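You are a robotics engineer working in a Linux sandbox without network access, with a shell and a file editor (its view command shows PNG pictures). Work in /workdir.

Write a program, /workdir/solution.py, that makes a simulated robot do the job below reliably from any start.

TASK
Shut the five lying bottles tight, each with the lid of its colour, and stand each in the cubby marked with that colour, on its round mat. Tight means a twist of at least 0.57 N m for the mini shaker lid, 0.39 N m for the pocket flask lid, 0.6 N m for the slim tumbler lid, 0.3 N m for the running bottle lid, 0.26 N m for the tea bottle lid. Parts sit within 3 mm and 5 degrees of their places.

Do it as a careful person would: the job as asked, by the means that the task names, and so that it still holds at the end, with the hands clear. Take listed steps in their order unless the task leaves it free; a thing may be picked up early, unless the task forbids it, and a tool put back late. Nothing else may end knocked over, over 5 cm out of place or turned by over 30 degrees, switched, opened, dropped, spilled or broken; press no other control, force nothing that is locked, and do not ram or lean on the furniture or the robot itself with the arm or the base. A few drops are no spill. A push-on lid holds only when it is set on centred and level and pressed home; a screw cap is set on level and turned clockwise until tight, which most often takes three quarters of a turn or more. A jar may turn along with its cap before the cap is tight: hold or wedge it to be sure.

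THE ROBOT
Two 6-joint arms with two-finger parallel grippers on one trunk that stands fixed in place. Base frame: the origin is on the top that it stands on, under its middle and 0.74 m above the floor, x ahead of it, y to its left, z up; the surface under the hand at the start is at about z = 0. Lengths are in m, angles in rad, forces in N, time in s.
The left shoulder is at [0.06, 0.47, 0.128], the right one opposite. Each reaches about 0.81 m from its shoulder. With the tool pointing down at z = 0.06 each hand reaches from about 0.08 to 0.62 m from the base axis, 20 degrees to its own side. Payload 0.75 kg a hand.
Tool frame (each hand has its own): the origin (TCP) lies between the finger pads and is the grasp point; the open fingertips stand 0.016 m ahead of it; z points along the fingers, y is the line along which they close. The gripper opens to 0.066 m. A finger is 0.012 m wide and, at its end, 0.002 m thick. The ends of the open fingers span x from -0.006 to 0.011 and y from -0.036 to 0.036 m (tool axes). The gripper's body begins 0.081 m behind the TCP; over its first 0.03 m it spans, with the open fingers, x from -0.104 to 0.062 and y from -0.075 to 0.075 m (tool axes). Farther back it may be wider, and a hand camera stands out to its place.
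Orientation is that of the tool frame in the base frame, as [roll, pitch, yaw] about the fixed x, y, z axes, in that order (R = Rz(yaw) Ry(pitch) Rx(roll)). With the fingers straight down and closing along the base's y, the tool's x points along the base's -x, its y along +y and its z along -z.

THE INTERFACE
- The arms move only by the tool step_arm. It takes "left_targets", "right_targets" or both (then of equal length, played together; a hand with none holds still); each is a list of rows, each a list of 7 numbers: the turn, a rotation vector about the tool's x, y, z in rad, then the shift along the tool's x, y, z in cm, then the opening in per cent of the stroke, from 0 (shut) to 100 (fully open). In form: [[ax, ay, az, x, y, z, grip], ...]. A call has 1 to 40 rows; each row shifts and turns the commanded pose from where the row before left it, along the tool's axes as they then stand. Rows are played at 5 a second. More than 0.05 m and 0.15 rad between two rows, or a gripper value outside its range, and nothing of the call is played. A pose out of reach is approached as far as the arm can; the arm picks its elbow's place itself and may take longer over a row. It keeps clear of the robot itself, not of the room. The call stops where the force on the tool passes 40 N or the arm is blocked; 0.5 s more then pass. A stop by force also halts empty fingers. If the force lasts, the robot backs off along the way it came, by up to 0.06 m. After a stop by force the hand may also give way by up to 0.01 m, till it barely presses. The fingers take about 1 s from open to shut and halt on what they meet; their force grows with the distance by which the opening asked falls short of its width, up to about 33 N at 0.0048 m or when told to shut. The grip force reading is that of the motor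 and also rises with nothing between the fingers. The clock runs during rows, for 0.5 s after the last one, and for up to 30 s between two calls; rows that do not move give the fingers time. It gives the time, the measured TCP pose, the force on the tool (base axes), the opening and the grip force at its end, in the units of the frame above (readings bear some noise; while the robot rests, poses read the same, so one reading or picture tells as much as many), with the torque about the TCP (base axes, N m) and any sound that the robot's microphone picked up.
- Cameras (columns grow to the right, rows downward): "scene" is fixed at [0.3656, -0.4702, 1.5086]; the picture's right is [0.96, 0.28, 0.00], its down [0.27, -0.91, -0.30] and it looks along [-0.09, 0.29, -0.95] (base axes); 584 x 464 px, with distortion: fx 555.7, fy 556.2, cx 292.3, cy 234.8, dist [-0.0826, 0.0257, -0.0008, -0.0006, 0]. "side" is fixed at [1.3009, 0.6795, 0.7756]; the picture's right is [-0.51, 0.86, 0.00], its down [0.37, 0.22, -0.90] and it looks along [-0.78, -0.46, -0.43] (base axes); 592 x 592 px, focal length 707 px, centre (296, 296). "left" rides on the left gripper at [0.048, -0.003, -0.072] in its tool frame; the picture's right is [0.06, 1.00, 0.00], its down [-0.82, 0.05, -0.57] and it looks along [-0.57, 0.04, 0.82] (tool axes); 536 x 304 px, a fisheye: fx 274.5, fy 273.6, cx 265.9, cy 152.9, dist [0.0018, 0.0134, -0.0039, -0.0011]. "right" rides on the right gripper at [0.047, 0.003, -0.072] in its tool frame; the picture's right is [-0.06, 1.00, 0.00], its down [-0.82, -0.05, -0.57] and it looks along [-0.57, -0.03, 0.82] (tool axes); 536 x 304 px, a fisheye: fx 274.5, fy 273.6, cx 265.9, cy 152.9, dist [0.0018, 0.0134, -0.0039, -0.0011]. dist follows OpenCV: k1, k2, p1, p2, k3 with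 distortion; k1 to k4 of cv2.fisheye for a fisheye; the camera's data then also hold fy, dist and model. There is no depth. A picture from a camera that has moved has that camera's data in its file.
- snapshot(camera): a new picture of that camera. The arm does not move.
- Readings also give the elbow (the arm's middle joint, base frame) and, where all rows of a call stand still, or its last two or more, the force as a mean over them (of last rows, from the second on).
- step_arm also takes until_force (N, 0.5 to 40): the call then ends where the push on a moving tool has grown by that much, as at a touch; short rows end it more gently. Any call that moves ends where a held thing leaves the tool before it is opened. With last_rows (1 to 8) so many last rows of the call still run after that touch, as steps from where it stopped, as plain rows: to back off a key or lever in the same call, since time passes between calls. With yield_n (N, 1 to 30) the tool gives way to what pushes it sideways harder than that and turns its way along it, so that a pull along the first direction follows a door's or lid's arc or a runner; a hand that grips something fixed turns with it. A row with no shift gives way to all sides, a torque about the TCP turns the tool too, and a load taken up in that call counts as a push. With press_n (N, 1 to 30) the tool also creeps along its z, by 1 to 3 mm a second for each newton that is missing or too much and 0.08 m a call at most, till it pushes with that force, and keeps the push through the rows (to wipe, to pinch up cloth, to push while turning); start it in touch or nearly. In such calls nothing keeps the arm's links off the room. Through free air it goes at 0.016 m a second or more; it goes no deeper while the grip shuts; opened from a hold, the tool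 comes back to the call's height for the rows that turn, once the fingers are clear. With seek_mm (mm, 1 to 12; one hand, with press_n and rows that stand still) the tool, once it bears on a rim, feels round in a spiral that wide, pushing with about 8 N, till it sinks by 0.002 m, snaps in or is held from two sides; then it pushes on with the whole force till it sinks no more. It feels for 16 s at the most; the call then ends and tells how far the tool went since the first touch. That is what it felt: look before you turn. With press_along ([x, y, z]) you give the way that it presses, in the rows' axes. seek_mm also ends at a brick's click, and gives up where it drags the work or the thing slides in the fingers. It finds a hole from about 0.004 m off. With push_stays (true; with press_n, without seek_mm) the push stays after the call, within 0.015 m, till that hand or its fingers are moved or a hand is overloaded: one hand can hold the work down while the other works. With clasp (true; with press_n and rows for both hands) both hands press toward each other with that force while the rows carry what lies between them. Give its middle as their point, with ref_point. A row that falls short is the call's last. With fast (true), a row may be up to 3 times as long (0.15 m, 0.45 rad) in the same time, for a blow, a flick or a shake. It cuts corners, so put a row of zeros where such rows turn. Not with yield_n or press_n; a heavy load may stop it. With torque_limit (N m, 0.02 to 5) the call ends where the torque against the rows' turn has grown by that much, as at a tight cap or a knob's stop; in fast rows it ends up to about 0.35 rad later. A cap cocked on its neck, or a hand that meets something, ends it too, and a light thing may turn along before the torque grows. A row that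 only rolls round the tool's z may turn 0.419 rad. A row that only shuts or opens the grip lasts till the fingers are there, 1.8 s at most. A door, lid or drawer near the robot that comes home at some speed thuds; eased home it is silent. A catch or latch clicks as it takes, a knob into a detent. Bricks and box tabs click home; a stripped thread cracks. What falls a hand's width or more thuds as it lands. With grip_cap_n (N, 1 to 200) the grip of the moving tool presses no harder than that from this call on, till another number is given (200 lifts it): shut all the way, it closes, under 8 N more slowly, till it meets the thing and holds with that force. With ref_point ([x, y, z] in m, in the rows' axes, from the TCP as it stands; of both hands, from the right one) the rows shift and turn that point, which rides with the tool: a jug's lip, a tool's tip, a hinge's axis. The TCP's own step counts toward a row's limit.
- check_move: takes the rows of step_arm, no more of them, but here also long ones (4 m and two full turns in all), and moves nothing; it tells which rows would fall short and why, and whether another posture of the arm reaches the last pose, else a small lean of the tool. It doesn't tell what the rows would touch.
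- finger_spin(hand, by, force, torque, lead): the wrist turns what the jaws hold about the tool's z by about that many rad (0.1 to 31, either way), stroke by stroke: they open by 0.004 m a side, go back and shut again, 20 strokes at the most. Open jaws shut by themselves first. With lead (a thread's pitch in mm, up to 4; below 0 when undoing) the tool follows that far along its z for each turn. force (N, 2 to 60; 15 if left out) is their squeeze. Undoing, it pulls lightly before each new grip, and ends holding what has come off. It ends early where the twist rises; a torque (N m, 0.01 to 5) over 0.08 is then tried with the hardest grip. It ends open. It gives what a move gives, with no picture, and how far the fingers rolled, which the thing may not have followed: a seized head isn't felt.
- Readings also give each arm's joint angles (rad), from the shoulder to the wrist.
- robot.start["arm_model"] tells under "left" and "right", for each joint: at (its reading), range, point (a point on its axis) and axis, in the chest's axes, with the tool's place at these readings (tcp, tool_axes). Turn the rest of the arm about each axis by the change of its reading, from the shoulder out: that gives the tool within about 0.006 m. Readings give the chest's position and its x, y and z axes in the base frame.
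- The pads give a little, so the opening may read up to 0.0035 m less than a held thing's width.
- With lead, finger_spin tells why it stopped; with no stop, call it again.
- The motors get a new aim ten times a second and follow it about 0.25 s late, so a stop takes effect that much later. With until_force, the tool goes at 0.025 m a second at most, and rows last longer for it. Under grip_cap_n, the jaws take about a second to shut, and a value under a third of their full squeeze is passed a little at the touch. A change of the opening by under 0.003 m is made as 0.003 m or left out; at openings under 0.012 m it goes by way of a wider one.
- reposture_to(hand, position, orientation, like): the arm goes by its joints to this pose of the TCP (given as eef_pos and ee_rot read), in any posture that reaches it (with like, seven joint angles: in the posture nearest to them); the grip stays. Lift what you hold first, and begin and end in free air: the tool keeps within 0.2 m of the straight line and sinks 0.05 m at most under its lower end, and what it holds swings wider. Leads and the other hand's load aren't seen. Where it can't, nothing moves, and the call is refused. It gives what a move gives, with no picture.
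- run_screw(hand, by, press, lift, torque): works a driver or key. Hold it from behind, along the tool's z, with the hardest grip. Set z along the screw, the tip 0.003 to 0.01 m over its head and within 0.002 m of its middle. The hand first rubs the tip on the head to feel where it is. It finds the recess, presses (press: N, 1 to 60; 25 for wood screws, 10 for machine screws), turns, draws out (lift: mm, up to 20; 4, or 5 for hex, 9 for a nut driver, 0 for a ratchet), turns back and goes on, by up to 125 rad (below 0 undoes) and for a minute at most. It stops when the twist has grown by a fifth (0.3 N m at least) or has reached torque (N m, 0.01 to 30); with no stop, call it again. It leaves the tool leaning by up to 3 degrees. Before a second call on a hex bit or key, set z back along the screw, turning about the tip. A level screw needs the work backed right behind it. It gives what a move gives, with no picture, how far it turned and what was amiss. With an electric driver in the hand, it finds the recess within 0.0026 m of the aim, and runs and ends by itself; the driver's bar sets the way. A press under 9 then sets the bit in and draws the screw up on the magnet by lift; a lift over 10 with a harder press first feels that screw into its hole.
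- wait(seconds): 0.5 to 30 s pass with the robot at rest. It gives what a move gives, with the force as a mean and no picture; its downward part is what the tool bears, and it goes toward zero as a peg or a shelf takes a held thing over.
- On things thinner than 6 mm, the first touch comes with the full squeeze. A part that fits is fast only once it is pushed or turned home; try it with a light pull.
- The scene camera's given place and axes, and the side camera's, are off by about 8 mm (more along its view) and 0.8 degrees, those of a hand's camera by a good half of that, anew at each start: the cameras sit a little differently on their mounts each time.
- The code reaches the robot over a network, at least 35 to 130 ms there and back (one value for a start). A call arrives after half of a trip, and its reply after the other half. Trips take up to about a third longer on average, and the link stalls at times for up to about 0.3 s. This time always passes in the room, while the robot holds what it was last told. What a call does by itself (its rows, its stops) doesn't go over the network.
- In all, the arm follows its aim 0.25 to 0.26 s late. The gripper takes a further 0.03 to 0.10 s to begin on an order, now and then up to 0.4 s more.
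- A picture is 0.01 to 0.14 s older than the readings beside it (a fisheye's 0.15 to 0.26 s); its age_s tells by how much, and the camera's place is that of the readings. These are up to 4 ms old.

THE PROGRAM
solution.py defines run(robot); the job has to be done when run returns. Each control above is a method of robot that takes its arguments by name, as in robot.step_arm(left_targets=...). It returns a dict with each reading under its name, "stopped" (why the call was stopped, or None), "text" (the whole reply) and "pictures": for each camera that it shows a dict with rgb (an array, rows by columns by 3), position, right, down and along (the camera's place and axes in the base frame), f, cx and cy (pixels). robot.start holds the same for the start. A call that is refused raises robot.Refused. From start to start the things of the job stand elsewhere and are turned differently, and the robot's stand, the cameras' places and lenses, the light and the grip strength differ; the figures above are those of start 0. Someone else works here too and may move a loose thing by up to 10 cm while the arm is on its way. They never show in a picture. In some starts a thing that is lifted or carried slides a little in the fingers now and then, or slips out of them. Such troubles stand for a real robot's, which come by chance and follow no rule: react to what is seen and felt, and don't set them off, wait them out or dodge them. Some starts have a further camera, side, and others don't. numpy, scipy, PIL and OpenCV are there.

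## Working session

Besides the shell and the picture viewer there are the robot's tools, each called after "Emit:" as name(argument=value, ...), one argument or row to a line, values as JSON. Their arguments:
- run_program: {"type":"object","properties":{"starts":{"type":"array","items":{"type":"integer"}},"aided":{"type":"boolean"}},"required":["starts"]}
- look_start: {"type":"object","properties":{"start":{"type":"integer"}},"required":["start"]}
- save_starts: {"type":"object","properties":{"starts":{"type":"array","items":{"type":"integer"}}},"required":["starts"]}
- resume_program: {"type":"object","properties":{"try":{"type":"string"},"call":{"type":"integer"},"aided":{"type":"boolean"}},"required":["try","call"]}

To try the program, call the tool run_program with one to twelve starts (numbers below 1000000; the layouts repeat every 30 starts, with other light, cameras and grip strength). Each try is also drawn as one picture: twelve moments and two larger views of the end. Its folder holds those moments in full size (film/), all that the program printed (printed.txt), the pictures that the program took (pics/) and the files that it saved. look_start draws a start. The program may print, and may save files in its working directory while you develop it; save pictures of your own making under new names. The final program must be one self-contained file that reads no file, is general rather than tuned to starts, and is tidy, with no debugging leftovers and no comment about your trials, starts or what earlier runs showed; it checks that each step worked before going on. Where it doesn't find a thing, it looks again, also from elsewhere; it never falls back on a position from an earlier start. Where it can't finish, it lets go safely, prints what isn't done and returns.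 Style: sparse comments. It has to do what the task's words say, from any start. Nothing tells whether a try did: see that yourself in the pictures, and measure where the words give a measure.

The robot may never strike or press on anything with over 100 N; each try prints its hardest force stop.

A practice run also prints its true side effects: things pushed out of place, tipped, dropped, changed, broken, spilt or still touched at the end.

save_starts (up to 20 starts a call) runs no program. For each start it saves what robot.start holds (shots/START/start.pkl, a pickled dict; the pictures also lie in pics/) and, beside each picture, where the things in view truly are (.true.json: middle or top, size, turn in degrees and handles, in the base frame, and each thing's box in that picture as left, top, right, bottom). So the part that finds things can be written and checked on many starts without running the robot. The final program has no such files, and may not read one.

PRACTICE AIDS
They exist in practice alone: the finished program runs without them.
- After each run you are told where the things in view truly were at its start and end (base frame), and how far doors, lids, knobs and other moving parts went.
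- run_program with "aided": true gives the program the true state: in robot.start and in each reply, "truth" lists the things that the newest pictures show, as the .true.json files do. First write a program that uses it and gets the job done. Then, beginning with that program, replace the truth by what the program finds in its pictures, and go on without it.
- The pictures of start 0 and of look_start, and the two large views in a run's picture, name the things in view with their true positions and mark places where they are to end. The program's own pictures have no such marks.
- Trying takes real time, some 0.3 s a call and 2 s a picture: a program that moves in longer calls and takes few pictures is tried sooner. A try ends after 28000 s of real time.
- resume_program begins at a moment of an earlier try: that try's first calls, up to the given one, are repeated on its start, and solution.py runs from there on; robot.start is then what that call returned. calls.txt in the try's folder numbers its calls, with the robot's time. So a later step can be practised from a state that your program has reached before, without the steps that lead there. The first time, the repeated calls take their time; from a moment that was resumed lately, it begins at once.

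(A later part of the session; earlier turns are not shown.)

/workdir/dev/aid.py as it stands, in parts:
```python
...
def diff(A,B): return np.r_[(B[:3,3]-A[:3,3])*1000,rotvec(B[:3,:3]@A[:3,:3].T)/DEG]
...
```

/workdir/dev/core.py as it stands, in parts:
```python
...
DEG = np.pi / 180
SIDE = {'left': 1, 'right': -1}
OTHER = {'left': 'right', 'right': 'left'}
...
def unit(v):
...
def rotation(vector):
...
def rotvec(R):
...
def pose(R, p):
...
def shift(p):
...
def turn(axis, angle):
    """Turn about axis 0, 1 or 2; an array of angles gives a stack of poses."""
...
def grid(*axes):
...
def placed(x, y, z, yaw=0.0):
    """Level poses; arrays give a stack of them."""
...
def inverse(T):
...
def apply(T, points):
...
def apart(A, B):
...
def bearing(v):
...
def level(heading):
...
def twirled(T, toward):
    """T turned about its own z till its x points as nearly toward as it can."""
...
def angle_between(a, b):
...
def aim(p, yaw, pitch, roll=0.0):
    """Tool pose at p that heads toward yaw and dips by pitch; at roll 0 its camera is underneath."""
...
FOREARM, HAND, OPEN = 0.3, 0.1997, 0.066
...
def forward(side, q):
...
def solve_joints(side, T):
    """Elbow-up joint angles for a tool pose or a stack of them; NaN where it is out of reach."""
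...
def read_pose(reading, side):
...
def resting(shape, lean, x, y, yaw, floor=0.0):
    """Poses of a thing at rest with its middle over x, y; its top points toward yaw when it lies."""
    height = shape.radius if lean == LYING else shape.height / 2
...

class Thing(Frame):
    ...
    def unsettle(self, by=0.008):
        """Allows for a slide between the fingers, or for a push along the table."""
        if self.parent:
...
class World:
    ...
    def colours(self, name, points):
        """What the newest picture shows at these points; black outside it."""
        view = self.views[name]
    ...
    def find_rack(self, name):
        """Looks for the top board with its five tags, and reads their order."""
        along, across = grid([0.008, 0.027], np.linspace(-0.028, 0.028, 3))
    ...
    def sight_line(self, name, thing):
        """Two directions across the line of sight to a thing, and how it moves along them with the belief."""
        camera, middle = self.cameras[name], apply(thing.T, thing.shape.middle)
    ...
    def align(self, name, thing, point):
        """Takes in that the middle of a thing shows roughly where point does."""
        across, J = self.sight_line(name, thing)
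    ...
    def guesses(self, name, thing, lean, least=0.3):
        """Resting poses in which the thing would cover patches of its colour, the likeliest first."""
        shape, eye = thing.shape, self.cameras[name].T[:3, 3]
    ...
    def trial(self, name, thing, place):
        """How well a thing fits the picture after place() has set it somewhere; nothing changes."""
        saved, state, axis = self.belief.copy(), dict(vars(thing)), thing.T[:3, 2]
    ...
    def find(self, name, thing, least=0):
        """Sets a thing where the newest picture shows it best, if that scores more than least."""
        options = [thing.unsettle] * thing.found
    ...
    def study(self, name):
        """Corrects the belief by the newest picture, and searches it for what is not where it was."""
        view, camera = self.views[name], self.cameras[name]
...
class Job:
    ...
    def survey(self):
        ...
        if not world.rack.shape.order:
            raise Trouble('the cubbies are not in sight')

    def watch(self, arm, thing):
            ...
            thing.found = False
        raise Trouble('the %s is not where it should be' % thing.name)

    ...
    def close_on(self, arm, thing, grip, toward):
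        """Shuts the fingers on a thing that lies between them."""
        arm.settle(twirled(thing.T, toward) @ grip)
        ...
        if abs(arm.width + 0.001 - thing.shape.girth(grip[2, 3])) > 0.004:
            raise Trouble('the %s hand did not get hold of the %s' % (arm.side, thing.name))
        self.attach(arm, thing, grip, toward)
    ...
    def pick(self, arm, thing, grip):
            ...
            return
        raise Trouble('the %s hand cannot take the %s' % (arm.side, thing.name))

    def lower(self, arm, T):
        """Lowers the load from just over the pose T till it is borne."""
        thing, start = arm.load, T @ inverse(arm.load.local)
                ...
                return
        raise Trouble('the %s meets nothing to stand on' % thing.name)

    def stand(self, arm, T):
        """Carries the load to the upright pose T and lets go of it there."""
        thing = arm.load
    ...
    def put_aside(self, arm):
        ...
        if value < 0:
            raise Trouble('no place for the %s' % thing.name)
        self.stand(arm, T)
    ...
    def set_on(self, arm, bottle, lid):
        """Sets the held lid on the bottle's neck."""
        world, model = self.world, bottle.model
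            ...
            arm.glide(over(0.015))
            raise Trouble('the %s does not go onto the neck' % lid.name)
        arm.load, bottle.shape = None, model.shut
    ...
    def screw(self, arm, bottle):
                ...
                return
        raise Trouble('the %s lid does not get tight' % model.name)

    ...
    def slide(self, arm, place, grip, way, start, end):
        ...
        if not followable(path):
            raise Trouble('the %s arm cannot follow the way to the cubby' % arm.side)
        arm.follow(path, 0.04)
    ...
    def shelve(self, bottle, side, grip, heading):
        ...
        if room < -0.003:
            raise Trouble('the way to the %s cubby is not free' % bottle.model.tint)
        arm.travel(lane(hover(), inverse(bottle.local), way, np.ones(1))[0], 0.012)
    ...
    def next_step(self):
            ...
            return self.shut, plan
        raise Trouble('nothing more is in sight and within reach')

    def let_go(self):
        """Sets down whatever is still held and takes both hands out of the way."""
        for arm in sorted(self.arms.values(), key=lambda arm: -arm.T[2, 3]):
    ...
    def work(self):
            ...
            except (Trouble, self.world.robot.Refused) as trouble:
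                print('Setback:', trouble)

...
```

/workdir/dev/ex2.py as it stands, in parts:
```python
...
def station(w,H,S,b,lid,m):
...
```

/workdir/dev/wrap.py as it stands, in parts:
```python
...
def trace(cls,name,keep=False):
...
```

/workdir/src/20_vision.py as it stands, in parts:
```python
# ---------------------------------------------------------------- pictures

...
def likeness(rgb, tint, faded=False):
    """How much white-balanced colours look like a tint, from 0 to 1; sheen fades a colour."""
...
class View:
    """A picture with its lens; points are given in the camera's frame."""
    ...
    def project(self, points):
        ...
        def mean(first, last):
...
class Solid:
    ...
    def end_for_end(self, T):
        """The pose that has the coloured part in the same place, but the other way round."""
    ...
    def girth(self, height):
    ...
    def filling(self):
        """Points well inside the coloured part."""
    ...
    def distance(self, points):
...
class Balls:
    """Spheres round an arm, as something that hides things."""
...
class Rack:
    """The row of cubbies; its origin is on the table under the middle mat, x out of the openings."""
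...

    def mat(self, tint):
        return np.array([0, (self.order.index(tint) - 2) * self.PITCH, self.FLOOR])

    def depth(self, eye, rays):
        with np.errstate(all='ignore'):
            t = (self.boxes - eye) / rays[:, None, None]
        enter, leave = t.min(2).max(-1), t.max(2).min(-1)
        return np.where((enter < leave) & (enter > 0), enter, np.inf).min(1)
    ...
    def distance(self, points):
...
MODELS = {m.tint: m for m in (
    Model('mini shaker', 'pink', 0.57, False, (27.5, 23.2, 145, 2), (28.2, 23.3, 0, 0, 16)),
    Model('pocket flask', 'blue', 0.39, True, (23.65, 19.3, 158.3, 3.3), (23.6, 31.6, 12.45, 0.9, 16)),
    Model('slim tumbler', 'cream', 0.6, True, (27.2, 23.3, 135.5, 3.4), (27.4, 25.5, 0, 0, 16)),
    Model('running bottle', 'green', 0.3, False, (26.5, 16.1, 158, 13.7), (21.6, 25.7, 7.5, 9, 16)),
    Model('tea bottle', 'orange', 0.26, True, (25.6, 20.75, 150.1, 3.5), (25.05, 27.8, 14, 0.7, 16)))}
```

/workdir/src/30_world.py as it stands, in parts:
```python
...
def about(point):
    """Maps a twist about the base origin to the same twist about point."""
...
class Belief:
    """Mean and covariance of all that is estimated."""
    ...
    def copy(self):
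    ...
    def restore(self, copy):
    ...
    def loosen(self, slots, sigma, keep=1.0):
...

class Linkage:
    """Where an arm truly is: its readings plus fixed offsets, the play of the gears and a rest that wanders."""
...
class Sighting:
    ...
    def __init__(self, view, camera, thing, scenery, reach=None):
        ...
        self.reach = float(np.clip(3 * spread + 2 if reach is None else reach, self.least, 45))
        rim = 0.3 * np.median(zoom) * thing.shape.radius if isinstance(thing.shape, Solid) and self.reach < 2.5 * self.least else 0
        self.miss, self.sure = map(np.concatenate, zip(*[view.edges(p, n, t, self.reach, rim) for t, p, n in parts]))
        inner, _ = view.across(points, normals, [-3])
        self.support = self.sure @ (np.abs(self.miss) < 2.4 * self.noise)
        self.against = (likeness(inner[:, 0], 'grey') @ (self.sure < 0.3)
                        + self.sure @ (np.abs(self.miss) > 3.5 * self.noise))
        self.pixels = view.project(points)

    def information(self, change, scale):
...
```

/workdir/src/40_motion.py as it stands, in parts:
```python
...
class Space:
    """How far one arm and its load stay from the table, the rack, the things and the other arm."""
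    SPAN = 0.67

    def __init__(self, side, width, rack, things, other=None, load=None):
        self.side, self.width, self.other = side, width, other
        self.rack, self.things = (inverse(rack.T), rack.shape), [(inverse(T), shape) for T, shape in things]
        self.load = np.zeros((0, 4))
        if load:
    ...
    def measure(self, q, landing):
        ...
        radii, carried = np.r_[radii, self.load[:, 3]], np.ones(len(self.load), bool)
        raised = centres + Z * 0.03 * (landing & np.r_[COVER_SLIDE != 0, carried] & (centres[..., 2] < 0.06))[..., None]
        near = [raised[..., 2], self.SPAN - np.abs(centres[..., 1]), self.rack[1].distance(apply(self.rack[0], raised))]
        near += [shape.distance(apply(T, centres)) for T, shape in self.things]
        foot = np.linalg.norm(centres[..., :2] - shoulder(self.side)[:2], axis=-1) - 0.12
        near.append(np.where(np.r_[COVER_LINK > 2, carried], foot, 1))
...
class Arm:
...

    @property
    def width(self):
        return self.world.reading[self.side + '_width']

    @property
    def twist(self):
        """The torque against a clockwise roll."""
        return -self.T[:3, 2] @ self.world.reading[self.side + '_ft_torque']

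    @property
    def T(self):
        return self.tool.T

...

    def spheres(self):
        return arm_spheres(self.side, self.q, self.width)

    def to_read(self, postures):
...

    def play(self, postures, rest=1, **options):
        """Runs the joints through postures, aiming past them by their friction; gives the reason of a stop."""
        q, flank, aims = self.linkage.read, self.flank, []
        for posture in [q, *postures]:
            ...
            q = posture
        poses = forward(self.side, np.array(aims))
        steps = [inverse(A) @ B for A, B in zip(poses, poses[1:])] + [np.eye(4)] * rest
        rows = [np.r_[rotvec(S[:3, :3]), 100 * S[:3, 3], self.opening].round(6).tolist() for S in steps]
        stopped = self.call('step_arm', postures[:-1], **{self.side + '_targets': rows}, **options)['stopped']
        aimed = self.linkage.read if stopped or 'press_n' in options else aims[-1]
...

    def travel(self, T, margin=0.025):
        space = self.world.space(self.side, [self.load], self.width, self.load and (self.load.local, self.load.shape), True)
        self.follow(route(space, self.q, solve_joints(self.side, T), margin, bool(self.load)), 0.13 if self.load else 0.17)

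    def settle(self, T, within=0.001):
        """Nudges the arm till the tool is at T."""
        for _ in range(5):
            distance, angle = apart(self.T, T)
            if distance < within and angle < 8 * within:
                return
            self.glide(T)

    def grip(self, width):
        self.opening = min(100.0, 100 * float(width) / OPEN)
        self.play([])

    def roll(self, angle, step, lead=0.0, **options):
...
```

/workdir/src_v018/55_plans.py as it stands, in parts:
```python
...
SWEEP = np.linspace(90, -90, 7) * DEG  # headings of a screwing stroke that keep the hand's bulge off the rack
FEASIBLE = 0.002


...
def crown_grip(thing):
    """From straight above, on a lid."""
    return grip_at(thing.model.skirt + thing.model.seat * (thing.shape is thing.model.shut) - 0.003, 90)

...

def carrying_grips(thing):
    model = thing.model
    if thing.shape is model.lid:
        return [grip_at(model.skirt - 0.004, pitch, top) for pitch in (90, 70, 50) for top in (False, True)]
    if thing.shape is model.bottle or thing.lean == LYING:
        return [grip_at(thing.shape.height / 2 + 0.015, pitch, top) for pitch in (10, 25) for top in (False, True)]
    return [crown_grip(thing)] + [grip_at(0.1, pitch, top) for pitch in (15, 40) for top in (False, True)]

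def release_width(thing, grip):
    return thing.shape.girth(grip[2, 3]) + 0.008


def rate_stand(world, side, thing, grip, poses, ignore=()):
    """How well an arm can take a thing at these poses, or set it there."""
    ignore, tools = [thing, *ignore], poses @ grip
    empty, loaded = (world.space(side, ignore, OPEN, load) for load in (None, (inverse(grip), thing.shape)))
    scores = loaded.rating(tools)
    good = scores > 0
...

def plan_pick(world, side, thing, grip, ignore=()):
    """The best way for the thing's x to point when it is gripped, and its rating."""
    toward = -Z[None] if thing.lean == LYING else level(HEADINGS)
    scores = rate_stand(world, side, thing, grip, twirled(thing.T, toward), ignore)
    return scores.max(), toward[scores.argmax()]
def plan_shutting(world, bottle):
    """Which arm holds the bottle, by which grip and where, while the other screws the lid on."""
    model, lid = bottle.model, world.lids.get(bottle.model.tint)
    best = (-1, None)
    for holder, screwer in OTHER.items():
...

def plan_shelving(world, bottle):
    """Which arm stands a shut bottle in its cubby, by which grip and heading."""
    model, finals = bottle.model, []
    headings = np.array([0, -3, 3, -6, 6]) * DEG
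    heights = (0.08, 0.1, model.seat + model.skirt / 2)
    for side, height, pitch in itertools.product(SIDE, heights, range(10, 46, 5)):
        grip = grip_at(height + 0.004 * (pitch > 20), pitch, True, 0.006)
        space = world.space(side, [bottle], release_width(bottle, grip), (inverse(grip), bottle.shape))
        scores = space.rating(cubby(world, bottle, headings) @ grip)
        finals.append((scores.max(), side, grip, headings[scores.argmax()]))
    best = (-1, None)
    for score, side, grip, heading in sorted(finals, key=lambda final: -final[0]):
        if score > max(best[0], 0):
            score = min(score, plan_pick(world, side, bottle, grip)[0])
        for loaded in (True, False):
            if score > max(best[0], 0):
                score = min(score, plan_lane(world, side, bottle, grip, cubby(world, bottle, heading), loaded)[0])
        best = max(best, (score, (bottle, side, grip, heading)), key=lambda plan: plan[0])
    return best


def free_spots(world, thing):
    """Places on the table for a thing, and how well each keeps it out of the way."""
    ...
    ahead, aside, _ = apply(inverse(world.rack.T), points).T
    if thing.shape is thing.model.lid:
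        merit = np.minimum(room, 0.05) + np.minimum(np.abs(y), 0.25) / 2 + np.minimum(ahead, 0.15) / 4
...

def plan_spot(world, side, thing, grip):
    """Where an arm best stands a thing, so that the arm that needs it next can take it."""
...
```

```bash
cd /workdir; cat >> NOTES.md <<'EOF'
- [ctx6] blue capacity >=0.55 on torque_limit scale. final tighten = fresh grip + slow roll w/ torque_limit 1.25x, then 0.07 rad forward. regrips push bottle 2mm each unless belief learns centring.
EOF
python3 - <<'EOF'
import re
def sub(path,a,b,count=1):
    s=open(path).read(); assert a in s,(path,a); open(path,'w').write(s.replace(a,b,count))
V='/workdir/src/20_vision.py'; W='/workdir/src/30_world.py'; M='/workdir/src/40_motion.py'; S='/workdir/src/50_scene.py'; P='/workdir/src/55_plans.py'
sub(V,"(26.5, 16.1, 158, 13.7)","(26.5, 17.2, 158, 13.7)")
sub(V,'''    def mat(self, tint):
        return np.array([0, (self.order.index(tint) - 2) * self.PITCH, self.FLOOR])
''','''    def mat(self, tint):
        return np.array([0, (self.order.index(tint) - 2) * self.PITCH, self.FLOOR])

    def floor(self, points):
        x, y = points[..., 0], points[..., 1]
        return self.FLOOR * ((self.BACK < x) & (x < self.LIP) & (np.abs(y) < self.HALF))
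''')
sub(W,'''        rim = 0.3 * np.median(zoom) * thing.shape.radius if isinstance(thing.shape, Solid) and self.reach < 2.5 * self.least else 0
''','''        rim, telling = 0, np.ones(self.count)
        if isinstance(thing.shape, Solid):
            rim = 0.3 * np.median(zoom) * thing.shape.radius * (self.reach < 2.5 * self.least)
            if thing.shape.height > 0.1:
                telling = 1.0 * (np.abs(unit(points) @ M[:3, 2]) < 0.87)  # seen end on, a side mirrors the room
''')
sub(W,'''        self.against = (likeness(inner[:, 0], 'grey') @ (self.sure < 0.3)
                        + self.sure @ (np.abs(self.miss) > 3.5 * self.noise))
        self.pixels = view.project(points)
''','''        self.against = telling @ (likeness(inner[:, 0], 'grey') * (self.sure < 0.3)
                                  + self.sure * (np.abs(self.miss) > 3.5 * self.noise))
        self.pixels = view.project(points)

    @property
    def doubtful(self):
        return self.against > 4 + 0.4 * self.support or self.support < 0.35 * self.count - 8

    @property
    def refuted(self):
        return self.against > max(15, 2 * self.support, 0.4 * self.count)
''')
sub(W,'''class Linkage:''','''def drift(frame, other, point):
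    """How a point of a frame moves against another frame for a change of each estimated number."""
    return (about(point) @ (frame.motion() - other.motion()))[3:]


class Linkage:''')

# ---- motion
sub(M,'''    SPAN = 0.67

    def __init__(self, side, width, rack, things, other=None, load=None):
        self.side, self.width, self.other = side, width, other
        self.rack, self.things = (inverse(rack.T), rack.shape), [(inverse(T), shape) for T, shape in things]
''','''    SPAN, SLACK = 0.67, 0.004  # the fingers are slimmer than their spheres

    def __init__(self, side, width, rack, things, other=None, load=None):
        self.side, self.width, self.other = side, width, other
        self.rack, self.things = (inverse(rack.T), rack.shape), [(inverse(T), *rest) for T, *rest in things]
''')
sub(M,'''        raised = centres + Z * 0.03 * (landing & np.r_[COVER_SLIDE != 0, carried] & (centres[..., 2] < 0.06))[..., None]
        near = [raised[..., 2], self.SPAN - np.abs(centres[..., 1]), self.rack[1].distance(apply(self.rack[0], raised))]
        near += [shape.distance(apply(T, centres)) for T, shape in self.things]
''','''        fingers = landing & np.r_[COVER_SLIDE != 0, ~carried]
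        raised = centres + Z * 0.03 * (landing & np.r_[COVER_SLIDE != 0, carried] & (centres[..., 2] < 0.06))[..., None]
        near = [raised[..., 2], self.SPAN - np.abs(centres[..., 1]),
                self.rack[1].distance(apply(self.rack[0], raised)) + self.SLACK * fingers]
        near += [shape.distance(apply(T, centres)) + give * fingers for T, shape, give in self.things]
''')
sub(M,'''    def play(self, postures, rest=1, **options):
        """Runs the joints through postures, aiming past them by their friction; gives the reason of a stop."""
''','''    def play(self, postures, rest=1, opening=None, **options):
        """Runs the joints through postures, aiming past them by their friction; gives the reason of a stop.
        Before the fingers take a new opening the aim is eased, lest the arm creep on."""
''')
sub(M,'''        poses = forward(self.side, np.array(aims))
        steps = [inverse(A) @ B for A, B in zip(poses, poses[1:])] + [np.eye(4)] * rest
        rows = [np.r_[rotvec(S[:3, :3]), 100 * S[:3, 3], self.opening].round(6).tolist() for S in steps]
''','''        if opening is not None:
            aims.append(q - droop)
        poses = forward(self.side, np.array(aims))
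        steps = [inverse(A) @ B for A, B in zip(poses, poses[1:])]
        rows = [np.r_[rotvec(S[:3, :3]), 100 * S[:3, 3], self.opening].round(6).tolist() for S in steps]
        self.opening = self.opening if opening is None else opening
        rows += [[0] * 6 + [self.opening]] * rest
''')
sub(M,'''    def travel(self, T, margin=0.025):
        space = self.world.space(self.side, [self.load], self.width, self.load and (self.load.local, self.load.shape), True)
        self.follow(route(space, self.q, solve_joints(self.side, T), margin, bool(self.load)), 0.13 if self.load else 0.17)
''','''    def travel(self, T, margin=0.025):
        path = route(self.space(), self.q, solve_joints(self.side, T), margin, bool(self.load))
        self.follow(path, 0.13 if self.load else 0.17)

    def withdraw(self):
        """Backs straight out of a tight place, by the way that leaves the most room."""
        back, lengths = -self.T[:3, 2], np.arange(0, 0.1, 0.01)
        flat = back * [1, 1, 0]
        ways = unit(np.array([back, flat, flat + 0.2 * Z, back + Z, Z]))
        poses = placed(*(ways.T[..., None] * lengths)) @ self.T
        gaps = self.space().gap(solve_joints(self.side, poses))
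        merit = 3 * np.minimum.accumulate(gaps, 1) + gaps.clip(max=0.02) - 0.02 * lengths
        way, length = np.unravel_index(merit.argmax(), merit.shape)
        if length:
            self.glide(poses[way, length], 0.04)
''')
sub(M,'''        self.opening = min(100.0, 100 * float(width) / OPEN)
        self.play([])
''','''        self.play([], opening=min(100.0, 100 * float(width) / OPEN))
''')
sub(M,'''    def spheres(self):
        return arm_spheres(self.side, self.q, self.width)
''','''    @property
    def heading(self):
        """Where the side of a downward hand that has no camera points."""
        return bearing(-self.T[:3, 0])

    def spheres(self):
        return arm_spheres(self.side, self.q, self.width)

    def space(self):
        load = self.load and (self.load.local, self.load.shape)
        return self.world.space(self.side, [self.load], self.width, load, True)
''')
EOF
cat > src/50_scene.py <<'EOF'


# ---------------------------------------------------------------- finding and following things

UPRIGHT, LYING, OVERTURNED = 0, np.pi / 2, np.pi  # how far the axis of a resting thing leans
CIRCLE = level(np.arange(12) * np.pi / 6)


def resting(shape, lean, x, y, yaw, floor=0.0):
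    """Poses of a thing at rest with its middle over x, y; its top points toward yaw when it lies."""
    height = shape.radius if lean == LYING else shape.height / 2
    return placed(x, y, floor + height, yaw) @ turn(1, lean) @ shift(-shape.middle)


class Thing(Frame):
    def __init__(self, belief, model, shape, lean):
        super().__init__(belief, resting(shape, lean, 0, 0, 0), np.zeros(6), shape=shape)
        self.model, self.facing, self.moves, self.turned = model, 0, 0, 0
        self.found = self.tight = self.shelved = False

    @property
    def is_lid(self):
        return self.shape is self.model.lid

    @property
    def capped(self):
        return self.shape is self.model.shut

    @property
    def name(self):
        return self.model.name + ' lid' * self.is_lid

    @property
    def two_faced(self):
        """Whether the outline hardly tells the foot from the top."""
        return self.capped or self.model.steel and not self.is_lid

    @property
    def middle(self):
        return apply(self.T, self.shape.middle)

    @property
    def lean(self):
        return (UPRIGHT, LYING, OVERTURNED)[int(round(angle_between(self.T[:3, 2], Z) / LYING))]

    def rest_at(self, T, sigma):
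        self.put(T, [0, 0, 0.1 * (abs(T[2, 2]) < 0.5), sigma, sigma, 0], pivot=apply(T, self.shape.middle))
        self.found = True

    def unsettle(self, by=0.008):
        """Allows for a slide between the fingers, or for a push along the table."""
        if self.parent:
            self.loosen(by * np.array([1, 12, 1, 0.75, 0.06, 0.75]))
        else:
            self.loosen(by * np.array([0, 0, 12 * (self.lean == LYING), 1, 1, 0]))


class World:
    TABLE = np.arange(0.1, 0.54, 0.006), np.arange(-0.7, 0.7, 0.006)

    def __init__(self, robot):
        self.robot, self.reading, self.belief = robot, robot.start, Belief()
        self.arms = {side: Arm(self, side) for side in SIDE}
        self.bottles = {tint: Thing(self.belief, m, m.bottle, LYING) for tint, m in MODELS.items()}
        self.lids = {tint: Thing(self.belief, m, m.lid, UPRIGHT) for tint, m in MODELS.items()}
        self.rack = Frame(self.belief, np.eye(4), np.zeros(6), shape=Rack([]))
        self.nudge = 0.0  # how far the fingers may push low things aside
        self.cameras, self.views = {}, {name: View(picture) for name, picture in robot.start['pictures'].items()}
        for name, view in self.views.items():
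            if name in SIDE:
                tool, mount = self.arms[name].tool, inverse(read_pose(self.reading, name)) @ view.stated
                self.cameras[name] = Frame(self.belief, mount, [0.3 * DEG] * 3 + [0.005] * 3, tool)
                fit(view, self.cameras[name], [tool])
            else:
                pivot = Frame(self.belief, shift(0.35 * X), [0.5 * DEG] * 3 + [0.02, 0.02, 0.012])
                self.cameras[name] = Frame(self.belief, inverse(pivot.T) @ view.stated, np.zeros(6), pivot)

    @property
    def wanted(self):
        return [*self.bottles.values(), *(lid for tint, lid in self.lids.items() if not self.bottles[tint].capped)]

    @property
    def things(self):
        return [thing for thing in self.wanted if thing.found]

    @property
    def scenery(self):
        return [self.rack, *self.things, *(Balls(*arm.spheres()) for arm in self.arms.values())]

    def space(self, side, ignore=(), width=OPEN, load=None, other_arm=False):
        things = [(t.T, t.shape, Space.SLACK + self.nudge * (t.middle[2] < 0.04)) for t in self.things if t not in ignore]
        return Space(side, width, self.rack, things, other_arm and self.arms[OTHER[side]].spheres(), load)

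    def floor(self, points):
        """The height of the table or the cubbies' floor under points."""
        return self.rack.shape.floor(apply(inverse(self.rack.T), points))

    def borne(self, thing):
        return thing.lean == UPRIGHT and thing.T[2, 3] < self.floor(thing.middle) + 0.004

    def come_to_rest(self, thing, sigma):
        """Takes a thing that has left the fingers to rest right under where it was held."""
        tool, lean = thing.parent, thing.lean
        spot = thing.T[:3, 3] if lean == UPRIGHT else thing.middle
        yaw = bearing(thing.T[:3, 2 if lean == LYING else 0])
        thing.rest_at(resting(thing.shape, lean, *spot[:2], yaw, self.floor(spot)), 0.1)
        self.belief.learn(drift(thing, tool, spot)[:2], np.zeros(2), sigma)

    def centre(self, frame, thing, height, axes):
        """Takes in that a frame sits on a thing's axis, as far as these of its own axes go."""
        point, across = apply(thing.T, Z * height), frame.T[:3, axes].T
        thing.loosen([0.2 * DEG, 0.5 * DEG, 0.2 * DEG, 0.0005, 0.0002, 0.0005])
        self.belief.learn(across @ drift(thing, frame, point), across @ (frame.T[:3, 3] - point), 0.0008)

    def snapshot(self, name):
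        picture = self.robot.snapshot(camera=name)['pictures'][name]
        self.views[name] = View(picture, self.views[name].white)

    def colours(self, name, points):
        """What the newest picture shows at these points; black outside it."""
        view = self.views[name]
        px = view.project(apply(inverse(self.cameras[name].T), points.reshape(-1, 3)))
        inside = view.inside(px)
        px = np.where(inside[:, None], px, 0).round().astype(int)
        return (view.image[px[:, 1], px[:, 0]] * inside[:, None]).reshape(points.shape)

    def find_rack(self, name):
        """Looks for the top board with its five tags, and reads their order."""
        along, across = grid([0.008, 0.027], np.linspace(-0.028, 0.028, 3))
        tags = np.array([np.c_[along, across + k * Rack.PITCH, along * 0 + Rack.TOP] for k in range(-2, 3)])
        along, across = grid([-0.048, -0.008], np.linspace(-0.318, 0.318, 16))
        board = np.c_[along, across, along * 0 + Rack.TOP]
        x, y, yaw = grid(np.arange(0.08, 0.36, 0.007), np.arange(-0.2, 0.2, 0.008), np.arange(-12, 13, 3) * DEG)
        poses = placed(x, y, 0, yaw)
        colours = self.colours(name, apply(poses, board))
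        wooden = (likeness(colours, 'wood') - likeness(colours, 'grey')).mean(1)
        likely = np.argsort(-wooden)[:3000]
        colours = self.colours(name, apply(poses[likely], tags.reshape(-1, 3)))
        tinted = np.array([likeness(colours, tint).reshape(-1, 5, 6).mean(2) for tint in MODELS])
        orders = np.array(list(itertools.permutations(range(5))))
        match = tinted[orders, :, range(5)].mean(1) + wooden[likely]
        order, best = np.unravel_index(match.argmax(), match.shape)
        if (tinted[orders[order], best, range(5)] > 0.4).sum() < 2:
            return False
        self.rack.shape = Rack([list(MODELS)[k] for k in orders[order]])
        self.rack.put(poses[likely[best]], [0, 0, 2 * DEG, 0.1, 0.1, 0])
        self.align(name, self.rack, self.rack.T[:3, 3])
        fit(self.views[name], self.cameras[name], [self.rack])
        self.rack.loosen([0, 0, 0.3 * DEG, 0.005, 0.005, 0])
        return True

    def sight_line(self, name, thing):
        """Two directions across the line of sight to a thing, and how it moves along them with the belief."""
        camera, middle = self.cameras[name], apply(thing.T, thing.shape.middle)
        across = np.linalg.svd([middle - camera.T[:3, 3]])[2][1:]
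        return across, across @ drift(thing, camera, middle)

    def align(self, name, thing, point):
        """Takes in that the middle of a thing shows roughly where point does."""
        across, J = self.sight_line(name, thing)
        self.belief.learn(J, across @ (point - apply(thing.T, thing.shape.middle)), 0.004, 4)

    def guesses(self, name, thing, lean, least=0.3):
        """Resting poses in which the thing would cover patches of its colour, the likeliest first."""
        shape, eye = thing.shape, self.cameras[name].T[:3, 3]
        scenery = [(t.T, t.shape) for t in [self.rack, *self.things] if t is not thing]

        def cover(poses, filling):
            points = apply(poses, filling)
            colours = self.colours(name, points)
            tinted = (likeness(colours, shape.tint) + 2 * likeness(colours, shape.tint, True)) / 3
            tinted[tinted > 0] *= unhidden(eye, points[tinted > 0], scenery, shape.tint)
            return (tinted - likeness(colours, 'grey') / 2).mean(1)

        spots = grid(*self.TABLE, [2 * Rack.FLOOR]).T
        free = self.rack.shape.distance(apply(inverse(self.rack.T), spots)) > 0.01
        free &= (self.floor(spots) == 0) | (thing.capped and lean == UPRIGHT)
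        free &= (np.linalg.norm(spots - thing.middle * [1, 1, 0], axis=1) < 0.15) | (not thing.found)
        x, y, floor = *spots[free, :2].T, self.floor(spots[free])
        if not len(x):
            return
        patch = cover(placed(*apply(resting(shape, lean, x, y, 0, floor), shape.middle).T), 0.017 * CIRCLE)
        likely = np.argsort(-patch)[:300]
        k, yaw = grid(likely[patch[likely] > 0.1], np.arange(0, np.pi, 7.5 * DEG) if lean == LYING else [0.0])
        x, y, floor = (a[k.astype(int)] for a in (x, y, floor))
        poses = resting(shape, lean, x, y, yaw, floor)
        centring = shift(shape.middle - Z * shape.painted.mean()) if lean == LYING else np.eye(4)
        scores = cover(poses @ centring, shape.filling())
        for _ in range(2):
            if not len(scores) or scores.max() < least:
                return
            best = scores.argmax()
            scores[np.hypot(x - x[best], y - y[best]) < 0.03 + shape.height / 2] = 0
            yield poses[best] @ centring

    def neck_shows(self, name, bottle, T):
        """How much the picture shows a neck where pose T has it: bare steel is striped, a lid leaves a groove."""
        model, eye = bottle.model, self.cameras[name].T[:3, 3]
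        if bottle.capped:
            heights, radius = model.seat + np.array([-0.012, -0.003, 0.006]), model.bottle.radius - 0.002
        else:
            heights, radius = bottle.shape.height - np.array([0.003, 0.006, 0.009]), model.neck
        h, a = grid(heights, bearing(apply(inverse(T), eye)) + np.linspace(-1, 1, 9))
        points = apply(T, radius * level(a) + Z * h[:, None])
        colours = self.colours(name, points).reshape(3, 9, 3)
        scenery = [(other.T, other.shape) for other in self.scenery if other is not bottle]
        if colours.max(-1).min() == 0 or not unhidden(eye, points, scenery).all():
            return np.nan
        if bottle.capped:
            return np.median(np.abs(np.diff(np.log(colours + 0.03), 2, 0)).max(-1)) / 4
        return np.abs(np.diff(colours.max(-1), 2).mean(0)).mean()

    def check_facing(self, name, bottle):
        T = bottle.shape.end_for_end(bottle.T)
        bottle.facing += np.nan_to_num(self.neck_shows(name, bottle, bottle.T) - self.neck_shows(name, bottle, T))
        if bottle.facing < 0:
            bottle.facing = -bottle.facing
            self.set_at(name, bottle, T)
            fit(self.views[name], self.cameras[name], [bottle], self.scenery)

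    def set_at(self, name, thing, T):
        thing.rest_at(T, 0.1)
        self.align(name, thing, thing.middle)

    def trial(self, name, thing, place):
        """How well a thing fits the picture after place() has set it somewhere; nothing changes."""
        saved, state, axis = self.belief.copy(), dict(vars(thing)), thing.T[:3, 2]
        place()
        seen = fit(self.views[name], self.cameras[name], [thing], self.scenery).get(thing)
        score, alike = 0, axis @ thing.T[:3, 2]
        if seen and seen.support > max(24 if name in SIDE else 10, 0.3 * seen.count, 2 * seen.against):
            score = (seen.support - seen.against) * (1 if alike > 0.5 else 0.9 if alike < -0.5 else 0.6)
        self.belief.restore(saved)
        vars(thing).update(state)
        return score

    def find(self, name, thing, least=0):
        """Sets a thing where the newest picture shows it best, if that scores more than least."""
        options = [thing.unsettle] * thing.found
        for lean in () if thing.found and thing.parent else (UPRIGHT, LYING):
            for T in self.guesses(name, thing, lean):
                ways = sorted([T, thing.shape.end_for_end(T)], key=lambda way: -way[:3, 2] @ thing.T[:3, 2])
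                for T in [T] if lean == UPRIGHT else ways[:1] if thing.two_faced and not thing.capped else ways:
                    options.append(lambda T=T: self.set_at(name, thing, T))
        scores = [self.trial(name, thing, place) for place in options]
        if max(scores, default=0) <= least:
            return False
        options[int(np.argmax(scores))]()
        thing.facing = 0.05
        return True

    def study(self, name):
        """Corrects the belief by the newest picture, and searches it for what is not where it was."""
        view, camera = self.views[name], self.cameras[name]
        loose = [t for t in self.things if not t.parent and not t.shelved]
        known = [self.rack, *(t for t in self.things if not t.shelved)] if name in SIDE else loose
        for thing in sorted(loose, key=lambda t: angle_between(t.middle - camera.T[:3, 3], camera.T[:3, 2])):
            J = self.sight_line(name, thing)[1]
            if name not in SIDE:
                thing.unsettle(0.003)
            elif np.trace(J @ self.belief.P @ J.T) > 0.011 ** 2:
                for T in itertools.islice(self.guesses(name, thing, thing.lean, 0.65), 1):
                    self.align(name, thing, apply(T, thing.shape.middle))
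            elif thing.lean == UPRIGHT and not thing.is_lid:
                thing.unsettle(0.0005)
        before = self.belief.copy()
        seen = fit(view, camera, known, self.scenery)
        doubtful = [t for t in self.things if t in seen and seen[t].doubtful and not (t.parent and self.borne(t))]
        if doubtful:
            self.belief.restore(before)
            fit(view, camera, [t for t in known if t not in doubtful], self.scenery)
        for thing in self.wanted:
            old = seen[thing] if thing in doubtful else None
            if old or not thing.found:
                least = 1.5 * max(0, old.support - old.against) + 5 if old else 0
                if self.find(name, thing, least) or old and old.support > old.against + 10:
                    seen.update(fit(view, camera, [thing], self.scenery))
                elif old and old.refuted and not thing.parent:
                    thing.found = False
        for thing in self.things:
            if thing in seen and not thing.parent:
                if thing.two_faced and thing.lean == LYING:
                    self.check_facing(name, thing)
                if name not in SIDE:
                    thing.unsettle(0.003)
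        return seen

    def look(self, name):
        self.snapshot(name)
        return self.study(name)
EOF
python3 - <<'EOF'
def sub(path,a,b,count=1):
    s=open(path).read(); assert a in s,(path,a); open(path,'w').write(s.replace(a,b,count))
P='/workdir/src/55_plans.py'
sub(P,"FEASIBLE = 0.002\n","FEASIBLE, ROOMY, HOVER = 0.002, 0.005, 0.012\n")
sub(P,"thing.model.seat * (thing.shape is thing.model.shut)","thing.model.seat * thing.capped")
sub(P,'''def carrying_grips(thing):
    model = thing.model
    if thing.shape is model.lid:
        return [grip_at(model.skirt - 0.004, pitch, top) for pitch in (90, 70, 50) for top in (False, True)]
    if thing.shape is model.bottle or thing.lean == LYING:
        return [grip_at(thing.shape.height / 2 + 0.015, pitch, top) for pitch in (10, 25) for top in (False, True)]
''','''def shelving_grip(bottle, pitch, share=0.4):
    return grip_at(bottle.model.seat + share * bottle.model.skirt + 0.004 * (pitch > 20), pitch, True, 0.006)


def carrying_grips(thing):
    if thing.is_lid:
        return [grip_at(thing.model.skirt - 0.004, pitch, top) for pitch in (90, 70, 50) for top in (False, True)]
    if not thing.capped or thing.lean == LYING:
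        return [grip_at(thing.shape.height / 2 + rise, pitch, top)
                for rise in (0.015, 0.035) for pitch in (10, 25) for top in (False, True)]
''')
sub(P,"girth(grip[2, 3]) + 0.008","girth(grip[2, 3]) + 0.007")
sub(P,'''def rate_stand(world, side, thing, grip, poses, ignore=()):
    """How well an arm can take a thing at these poses, or set it there."""
    ignore, tools = [thing, *ignore], poses @ grip
    empty, loaded = (world.space(side, ignore, OPEN, load) for load in (None, (inverse(grip), thing.shape)))
''','''def rate_stand(world, side, thing, grip, poses, ignore=(), other_arm=False):
    """How well an arm can take a thing at these poses, or set it there."""
    ignore, tools = [thing, *ignore], poses @ grip
    empty, loaded = (world.space(side, ignore, OPEN, load, other_arm) for load in (None, (inverse(grip), thing.shape)))
''')
sub(P,"def plan_pick(world, side, thing, grip, ignore=()):","def plan_pick(world, side, thing, grip, other_arm=False):")
sub(P,"twirled(thing.T, toward), ignore)","twirled(thing.T, toward), (), other_arm)")
sub(P,"    model, lid = bottle.model, world.lids.get(bottle.model.tint)\n","    model, lid = bottle.model, None if bottle.capped else world.lids[bottle.model.tint]\n")
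s=open(P).read(); a=s.index('def plan_shelving'); b=s.index('def free_spots')
s=s[:a]+'''def plan_shelving(world, bottle):
    """Which arm stands a shut bottle in its cubby, by which grip and heading."""
    finals, headings = [], np.arange(-12, 13, 3) * DEG
    places = placed(0, 0, np.array([[0], [HOVER]])) @ cubby(world, bottle, headings)
    for side, share, pitch in itertools.product(SIDE, (0.4, 0.6), range(10, 36, 5)):
        grip = shelving_grip(bottle, pitch, share)
        space = world.space(side, [bottle], release_width(bottle, grip), (inverse(grip), bottle.shape))
        scores = space.rating(places @ grip).min(0) - 0.002 * np.abs(headings) - 0.005 * (share - 0.4)
        finals.append((scores.max(), side, grip, headings[scores.argmax()]))
    best = (-1, None)
    for score, side, grip, heading in sorted(finals, key=lambda final: -final[0]):
        place = cubby(world, bottle, heading)
        if score > max(best[0], 0):
            score = min(score, plan_lane(world, side, bottle, grip, place, False)[0])
        if score > max(best[0], 0) and not world.floor(bottle.middle):
            score = min(score, plan_pick(world, side, bottle, grip)[0],
                        plan_lane(world, side, bottle, grip, shift(Z * HOVER) @ place, True)[0])
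        best = max(best, (score, (bottle, side, grip, heading)), key=lambda plan: plan[0])
    return best


'''+s[b:]
a=s.index('def plan_spot')
s=s[:a]+'''def plan_spot(world, side, thing, grip, other_arm=False):
    """Where an arm best stands a thing, so that the arm that needs it next can take it."""
    x, y, merit = free_spots(world, thing)
    if thing.is_lid:
        user, next_grip = 'left' if world.bottles[thing.model.tint].middle[1] < 0 else 'right', crown_grip(thing)
    elif thing.tight:
        user, next_grip = 'left' if cubby(world, thing, 0)[1, 3] > -0.03 else 'right', shelving_grip(thing, 20)
    else:
        user, next_grip = side, holding_grips(thing)[-1]
    poses = placed(x[:, None], y[:, None], 0, HEADINGS[::2])
    wanted = rate_stand(world, user, thing, next_grip, poses).max(1, initial=-1)
    merit = 0.3 * (wanted > 0) + merit + 4 * wanted.clip(0)
    scores = rate_stand(world, side, thing, grip, poses, (), other_arm)
    value = np.where(scores > FEASIBLE, 4 * scores + merit[:, None], -1)
    return (value.max(), poses.reshape(-1, 4, 4)[value.argmax()]) if value.size else (-1, None)


def plan_moving(world, thing):
    """Which arm moves a thing out of the way and by which grip, and where it would go."""
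    best = (-1, None, None)
    for side in SIDE:
        picks = [(plan_pick(world, side, thing, grip)[0] - 0.003 * abs(grip[0, 2]), grip) for grip in carrying_grips(thing)]
        for score, grip in sorted(picks, key=lambda pick: -pick[0])[:2]:
            if score > 0:
                value, spot = plan_spot(world, side, thing, grip)
                best = max(best, (value + 4 * score, (thing, side, grip), spot), key=lambda plan: plan[0])
    return best
'''
s=s.replace("if thing.shape is thing.model.lid:","if thing.is_lid:")
open(P,'w').write(s)
EOF
cat > src/60_task.py <<'EOF'


# ---------------------------------------------------------------- the steps of the job

def parked(side):
    return aim([0.27, 0.55 * SIDE[side], 0.3], 0, 90 * DEG)


def lookouts(side, tour):
    """Poses from which a hand's camera sees its half of the table, a little different on each tour."""
    s = SIDE[side]
    elsewhere = shift([0, (0, 0.07, -0.03)[tour % 3] * s, 0])
    return [elsewhere @ aim([0.38, 0.37 * s, 0.24], 0, 105 * DEG),
            elsewhere @ aim([0.38, 0.12 * s, 0.25], -60 * s * DEG, 90 * DEG, -1.2 * s),
            elsewhere @ aim([0.37, 0.2 * s, 0.24], -145 * s * DEG, 30 * DEG, np.pi)]


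class Job:
    PATIENCE = 5  # setbacks in a row without progress

    def __init__(self, robot):
        self.world, self.troubles = World(robot), (Trouble, robot.Refused)
        self.arms, self.bottles, self.lids = self.world.arms, self.world.bottles, self.world.lids
        self.fixed = [name for name in self.world.cameras if name not in SIDE]
        self.tours, self.slipping = 0, []

    def attempt(self, step, *arguments):
        try:
            step(*arguments)
            return True
        except self.troubles as trouble:
            print('Setback:', trouble)
            return False

    # ------------------------------------------------------------ looking

    def park(self, *arms):
        for arm in arms:
            if apart(arm.T, parked(arm.side))[0] > 0.06:
                arm.travel(parked(arm.side))

    def scan(self, name):
        world = self.world
        world.snapshot(name)
        if world.rack.shape.order or world.find_rack(name):
            world.study(name)
            for tint, bottle in self.bottles.items():
                if bottle.capped and not bottle.tight and world.find(name, self.lids[tint]):
                    bottle.shape, bottle.turned = bottle.model.bottle, 0

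    def survey(self):
        world = self.world
        for name in self.fixed:
            if not world.rack.shape.order:
                world.find_rack(name)
        self.park(*self.arms.values())
        for name in self.fixed:
            if name == self.fixed[0] or not all(thing.found for thing in world.wanted):
                self.scan(name)
        for arm in self.arms.values():
            for T in lookouts(arm.side, self.tours):
                if self.attempt(arm.travel, T):
                    self.scan(arm.side)
            self.park(arm)
        self.tours += 1
        if not world.rack.shape.order:
            raise Trouble('the cubbies are not in sight')

    def sees(self, arm, thing):
        """Looks through a hand's camera; false if the thing should show in it and does not."""
        for _ in range(2):
            seen = self.world.look(arm.side).get(thing)
            if thing.found and (not seen or seen.support > max(0.5 * seen.against, 0.15 * seen.count - 5)):
                return True
        thing.found = bool(thing.parent)
        return False

    def watch(self, arm, thing):
        if not self.sees(arm, thing):
            raise Trouble('the %s is not where it should be' % thing.name)

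    # ------------------------------------------------------------ taking and setting down

    def squeeze(self, arm, thing, height):
        arm.grip(0)
        if abs(arm.width + 0.001 - thing.shape.girth(height)) > 0.004:
            raise Trouble('the %s hand did not get hold of the %s' % (arm.side, thing.name))

    def close_on(self, arm, thing, grip, toward):
        """Shuts the fingers on a thing that lies between them."""
        arm.settle(twirled(thing.T, toward) @ grip)
        self.squeeze(arm, thing, grip[2, 3])
        self.attach(arm, thing, grip, toward)

    def attach(self, arm, thing, grip, toward):
        T = inverse(arm.T) @ twirled(thing.T, toward)
        centred = apply(T, Z * grip[2, 3])
        T = shift(centred * [1, 0, 1]) @ pose(rotation(-T[1, 2] * np.cross(T[:3, 2], Y)), 0) @ shift(-centred) @ T
        thing.put(T, [0.3 * DEG, 0.8 * DEG, 0.3 * DEG, 0.0012, 0.0003, 0.0012], arm.tool, np.zeros(3))
        arm.load = thing

    def release(self, arm, width=OPEN, sigma=0.003):
        self.world.come_to_rest(arm.load, sigma)
        arm.load = None
        arm.grip(width)

    def approach(self, arm, thing, grip, toward):
        """Brings the open fingers round a thing by sight; false if it turns out to have been moved."""
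        planned = thing.T

        def stays():
            return (self.sees(arm, thing) and angle_between(thing.T[:3, 2], planned[:3, 2]) < 0.2
                    and np.linalg.norm(thing.middle - apply(planned, thing.shape.middle)) < 0.02)

        def short_by(distance):
            return twirled(thing.T, toward) @ grip @ shift(-Z * distance)

        clear = 0.045 if thing.is_lid or abs(grip[2, 2]) > 0.99 else 0.06
        arm.travel(short_by(clear), 0.015)
        if not stays():
            return False
        arm.glide(short_by(clear - 0.012))
        if not stays():
            return False
        arm.settle(short_by(clear - 0.015), 0.002)
        arm.glide(short_by(0), 0.04)
        if stays():
            return True
        arm.glide(arm.T @ shift(-Z * clear))
        return False

    def pick(self, arm, thing, grip):
        for _ in range(4):
            for name in self.fixed:
                if not thing.found:
                    self.world.look(name)
            score, toward = plan_pick(self.world, arm.side, thing, grip, True)
            if score < 0 or not thing.found:
                break
            if self.approach(arm, thing, grip, toward):
                self.close_on(arm, thing, grip, toward)
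                arm.glide(shift(Z * 0.025) @ arm.T)
                return self.watch(arm, thing)
        raise Trouble('the %s hand cannot take the %s' % (arm.side, thing.name))

    def lower(self, arm, T):
        """Lowers the load from just over the pose T till it is borne."""
        thing, start = arm.load, T @ inverse(arm.load.local)
        for depth in np.arange(0.002, 0.015, 0.003):
            arm.glide(shift(-Z * depth) @ start, 0.03)
            if arm.T[2, 3] > start[2, 3] - depth + 0.0015:
                return
        raise Trouble('the %s meets nothing to stand on' % thing.name)

    def stand(self, arm, T):
        """Carries the load to the upright pose T and lets go of it there."""
        thing = arm.load
        arm.travel(shift(Z * 0.025) @ T @ inverse(thing.local), 0.015)
        self.watch(arm, thing)
        arm.glide(shift(Z * 0.006) @ T @ inverse(thing.local))
        self.lower(arm, T)
        self.release(arm)

    def move(self, thing, side, grip):
        arm = self.arms[side]
        thing.moves += 1
        self.park(self.arms[OTHER[side]])
        self.pick(arm, thing, grip)
        self.put_aside(arm)

    def put_aside(self, arm):
        thing = arm.load
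        value, T = plan_spot(self.world, arm.side, thing, inverse(thing.local), True)
        if value < 0:
            raise Trouble('no place for the %s' % thing.name)
        self.stand(arm, T)
        arm.glide(arm.T @ shift(-Z * 0.05))
        self.watch(arm, thing)

    # ------------------------------------------------------------ shutting a bottle

    def shut(self, bottle, side, grip, station):
        holder, screwer, lid = self.arms[side], self.arms[OTHER[side]], self.lids[bottle.model.tint]
        if bottle.capped:
            self.park(screwer)
        else:
            self.park(holder)
            self.pick(screwer, lid, crown_grip(lid))
            screwer.travel(self.waiting_pose(screwer), 0.015)
        self.pick(holder, bottle, grip)
        self.stand(holder, station)
        self.watch(holder, bottle)
        self.close_on(holder, bottle, grip, station[:3, 0])
        if bottle.capped:
            screwer.travel(self.crown(bottle, SWEEP[0], 0.035), 0.01)
            self.watch(screwer, bottle)
            screwer.settle(self.crown(bottle, SWEEP[0], 0.03), 0.002)
        else:
            self.set_on(screwer, bottle, lid)
        self.screw(screwer, bottle)
        screwer.glide(shift(Z * 0.035) @ screwer.T)
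        self.release(holder)
        holder.glide(holder.T @ shift(-Z * 0.055))
        self.watch(holder, bottle)

    def waiting_pose(self, arm):
        poses = placed(*grid([0.34, 0.38, 0.42], np.array([0.18, 0.24, 0.3]) * SIDE[arm.side]), 0.19) @ grip_at(0, 90)
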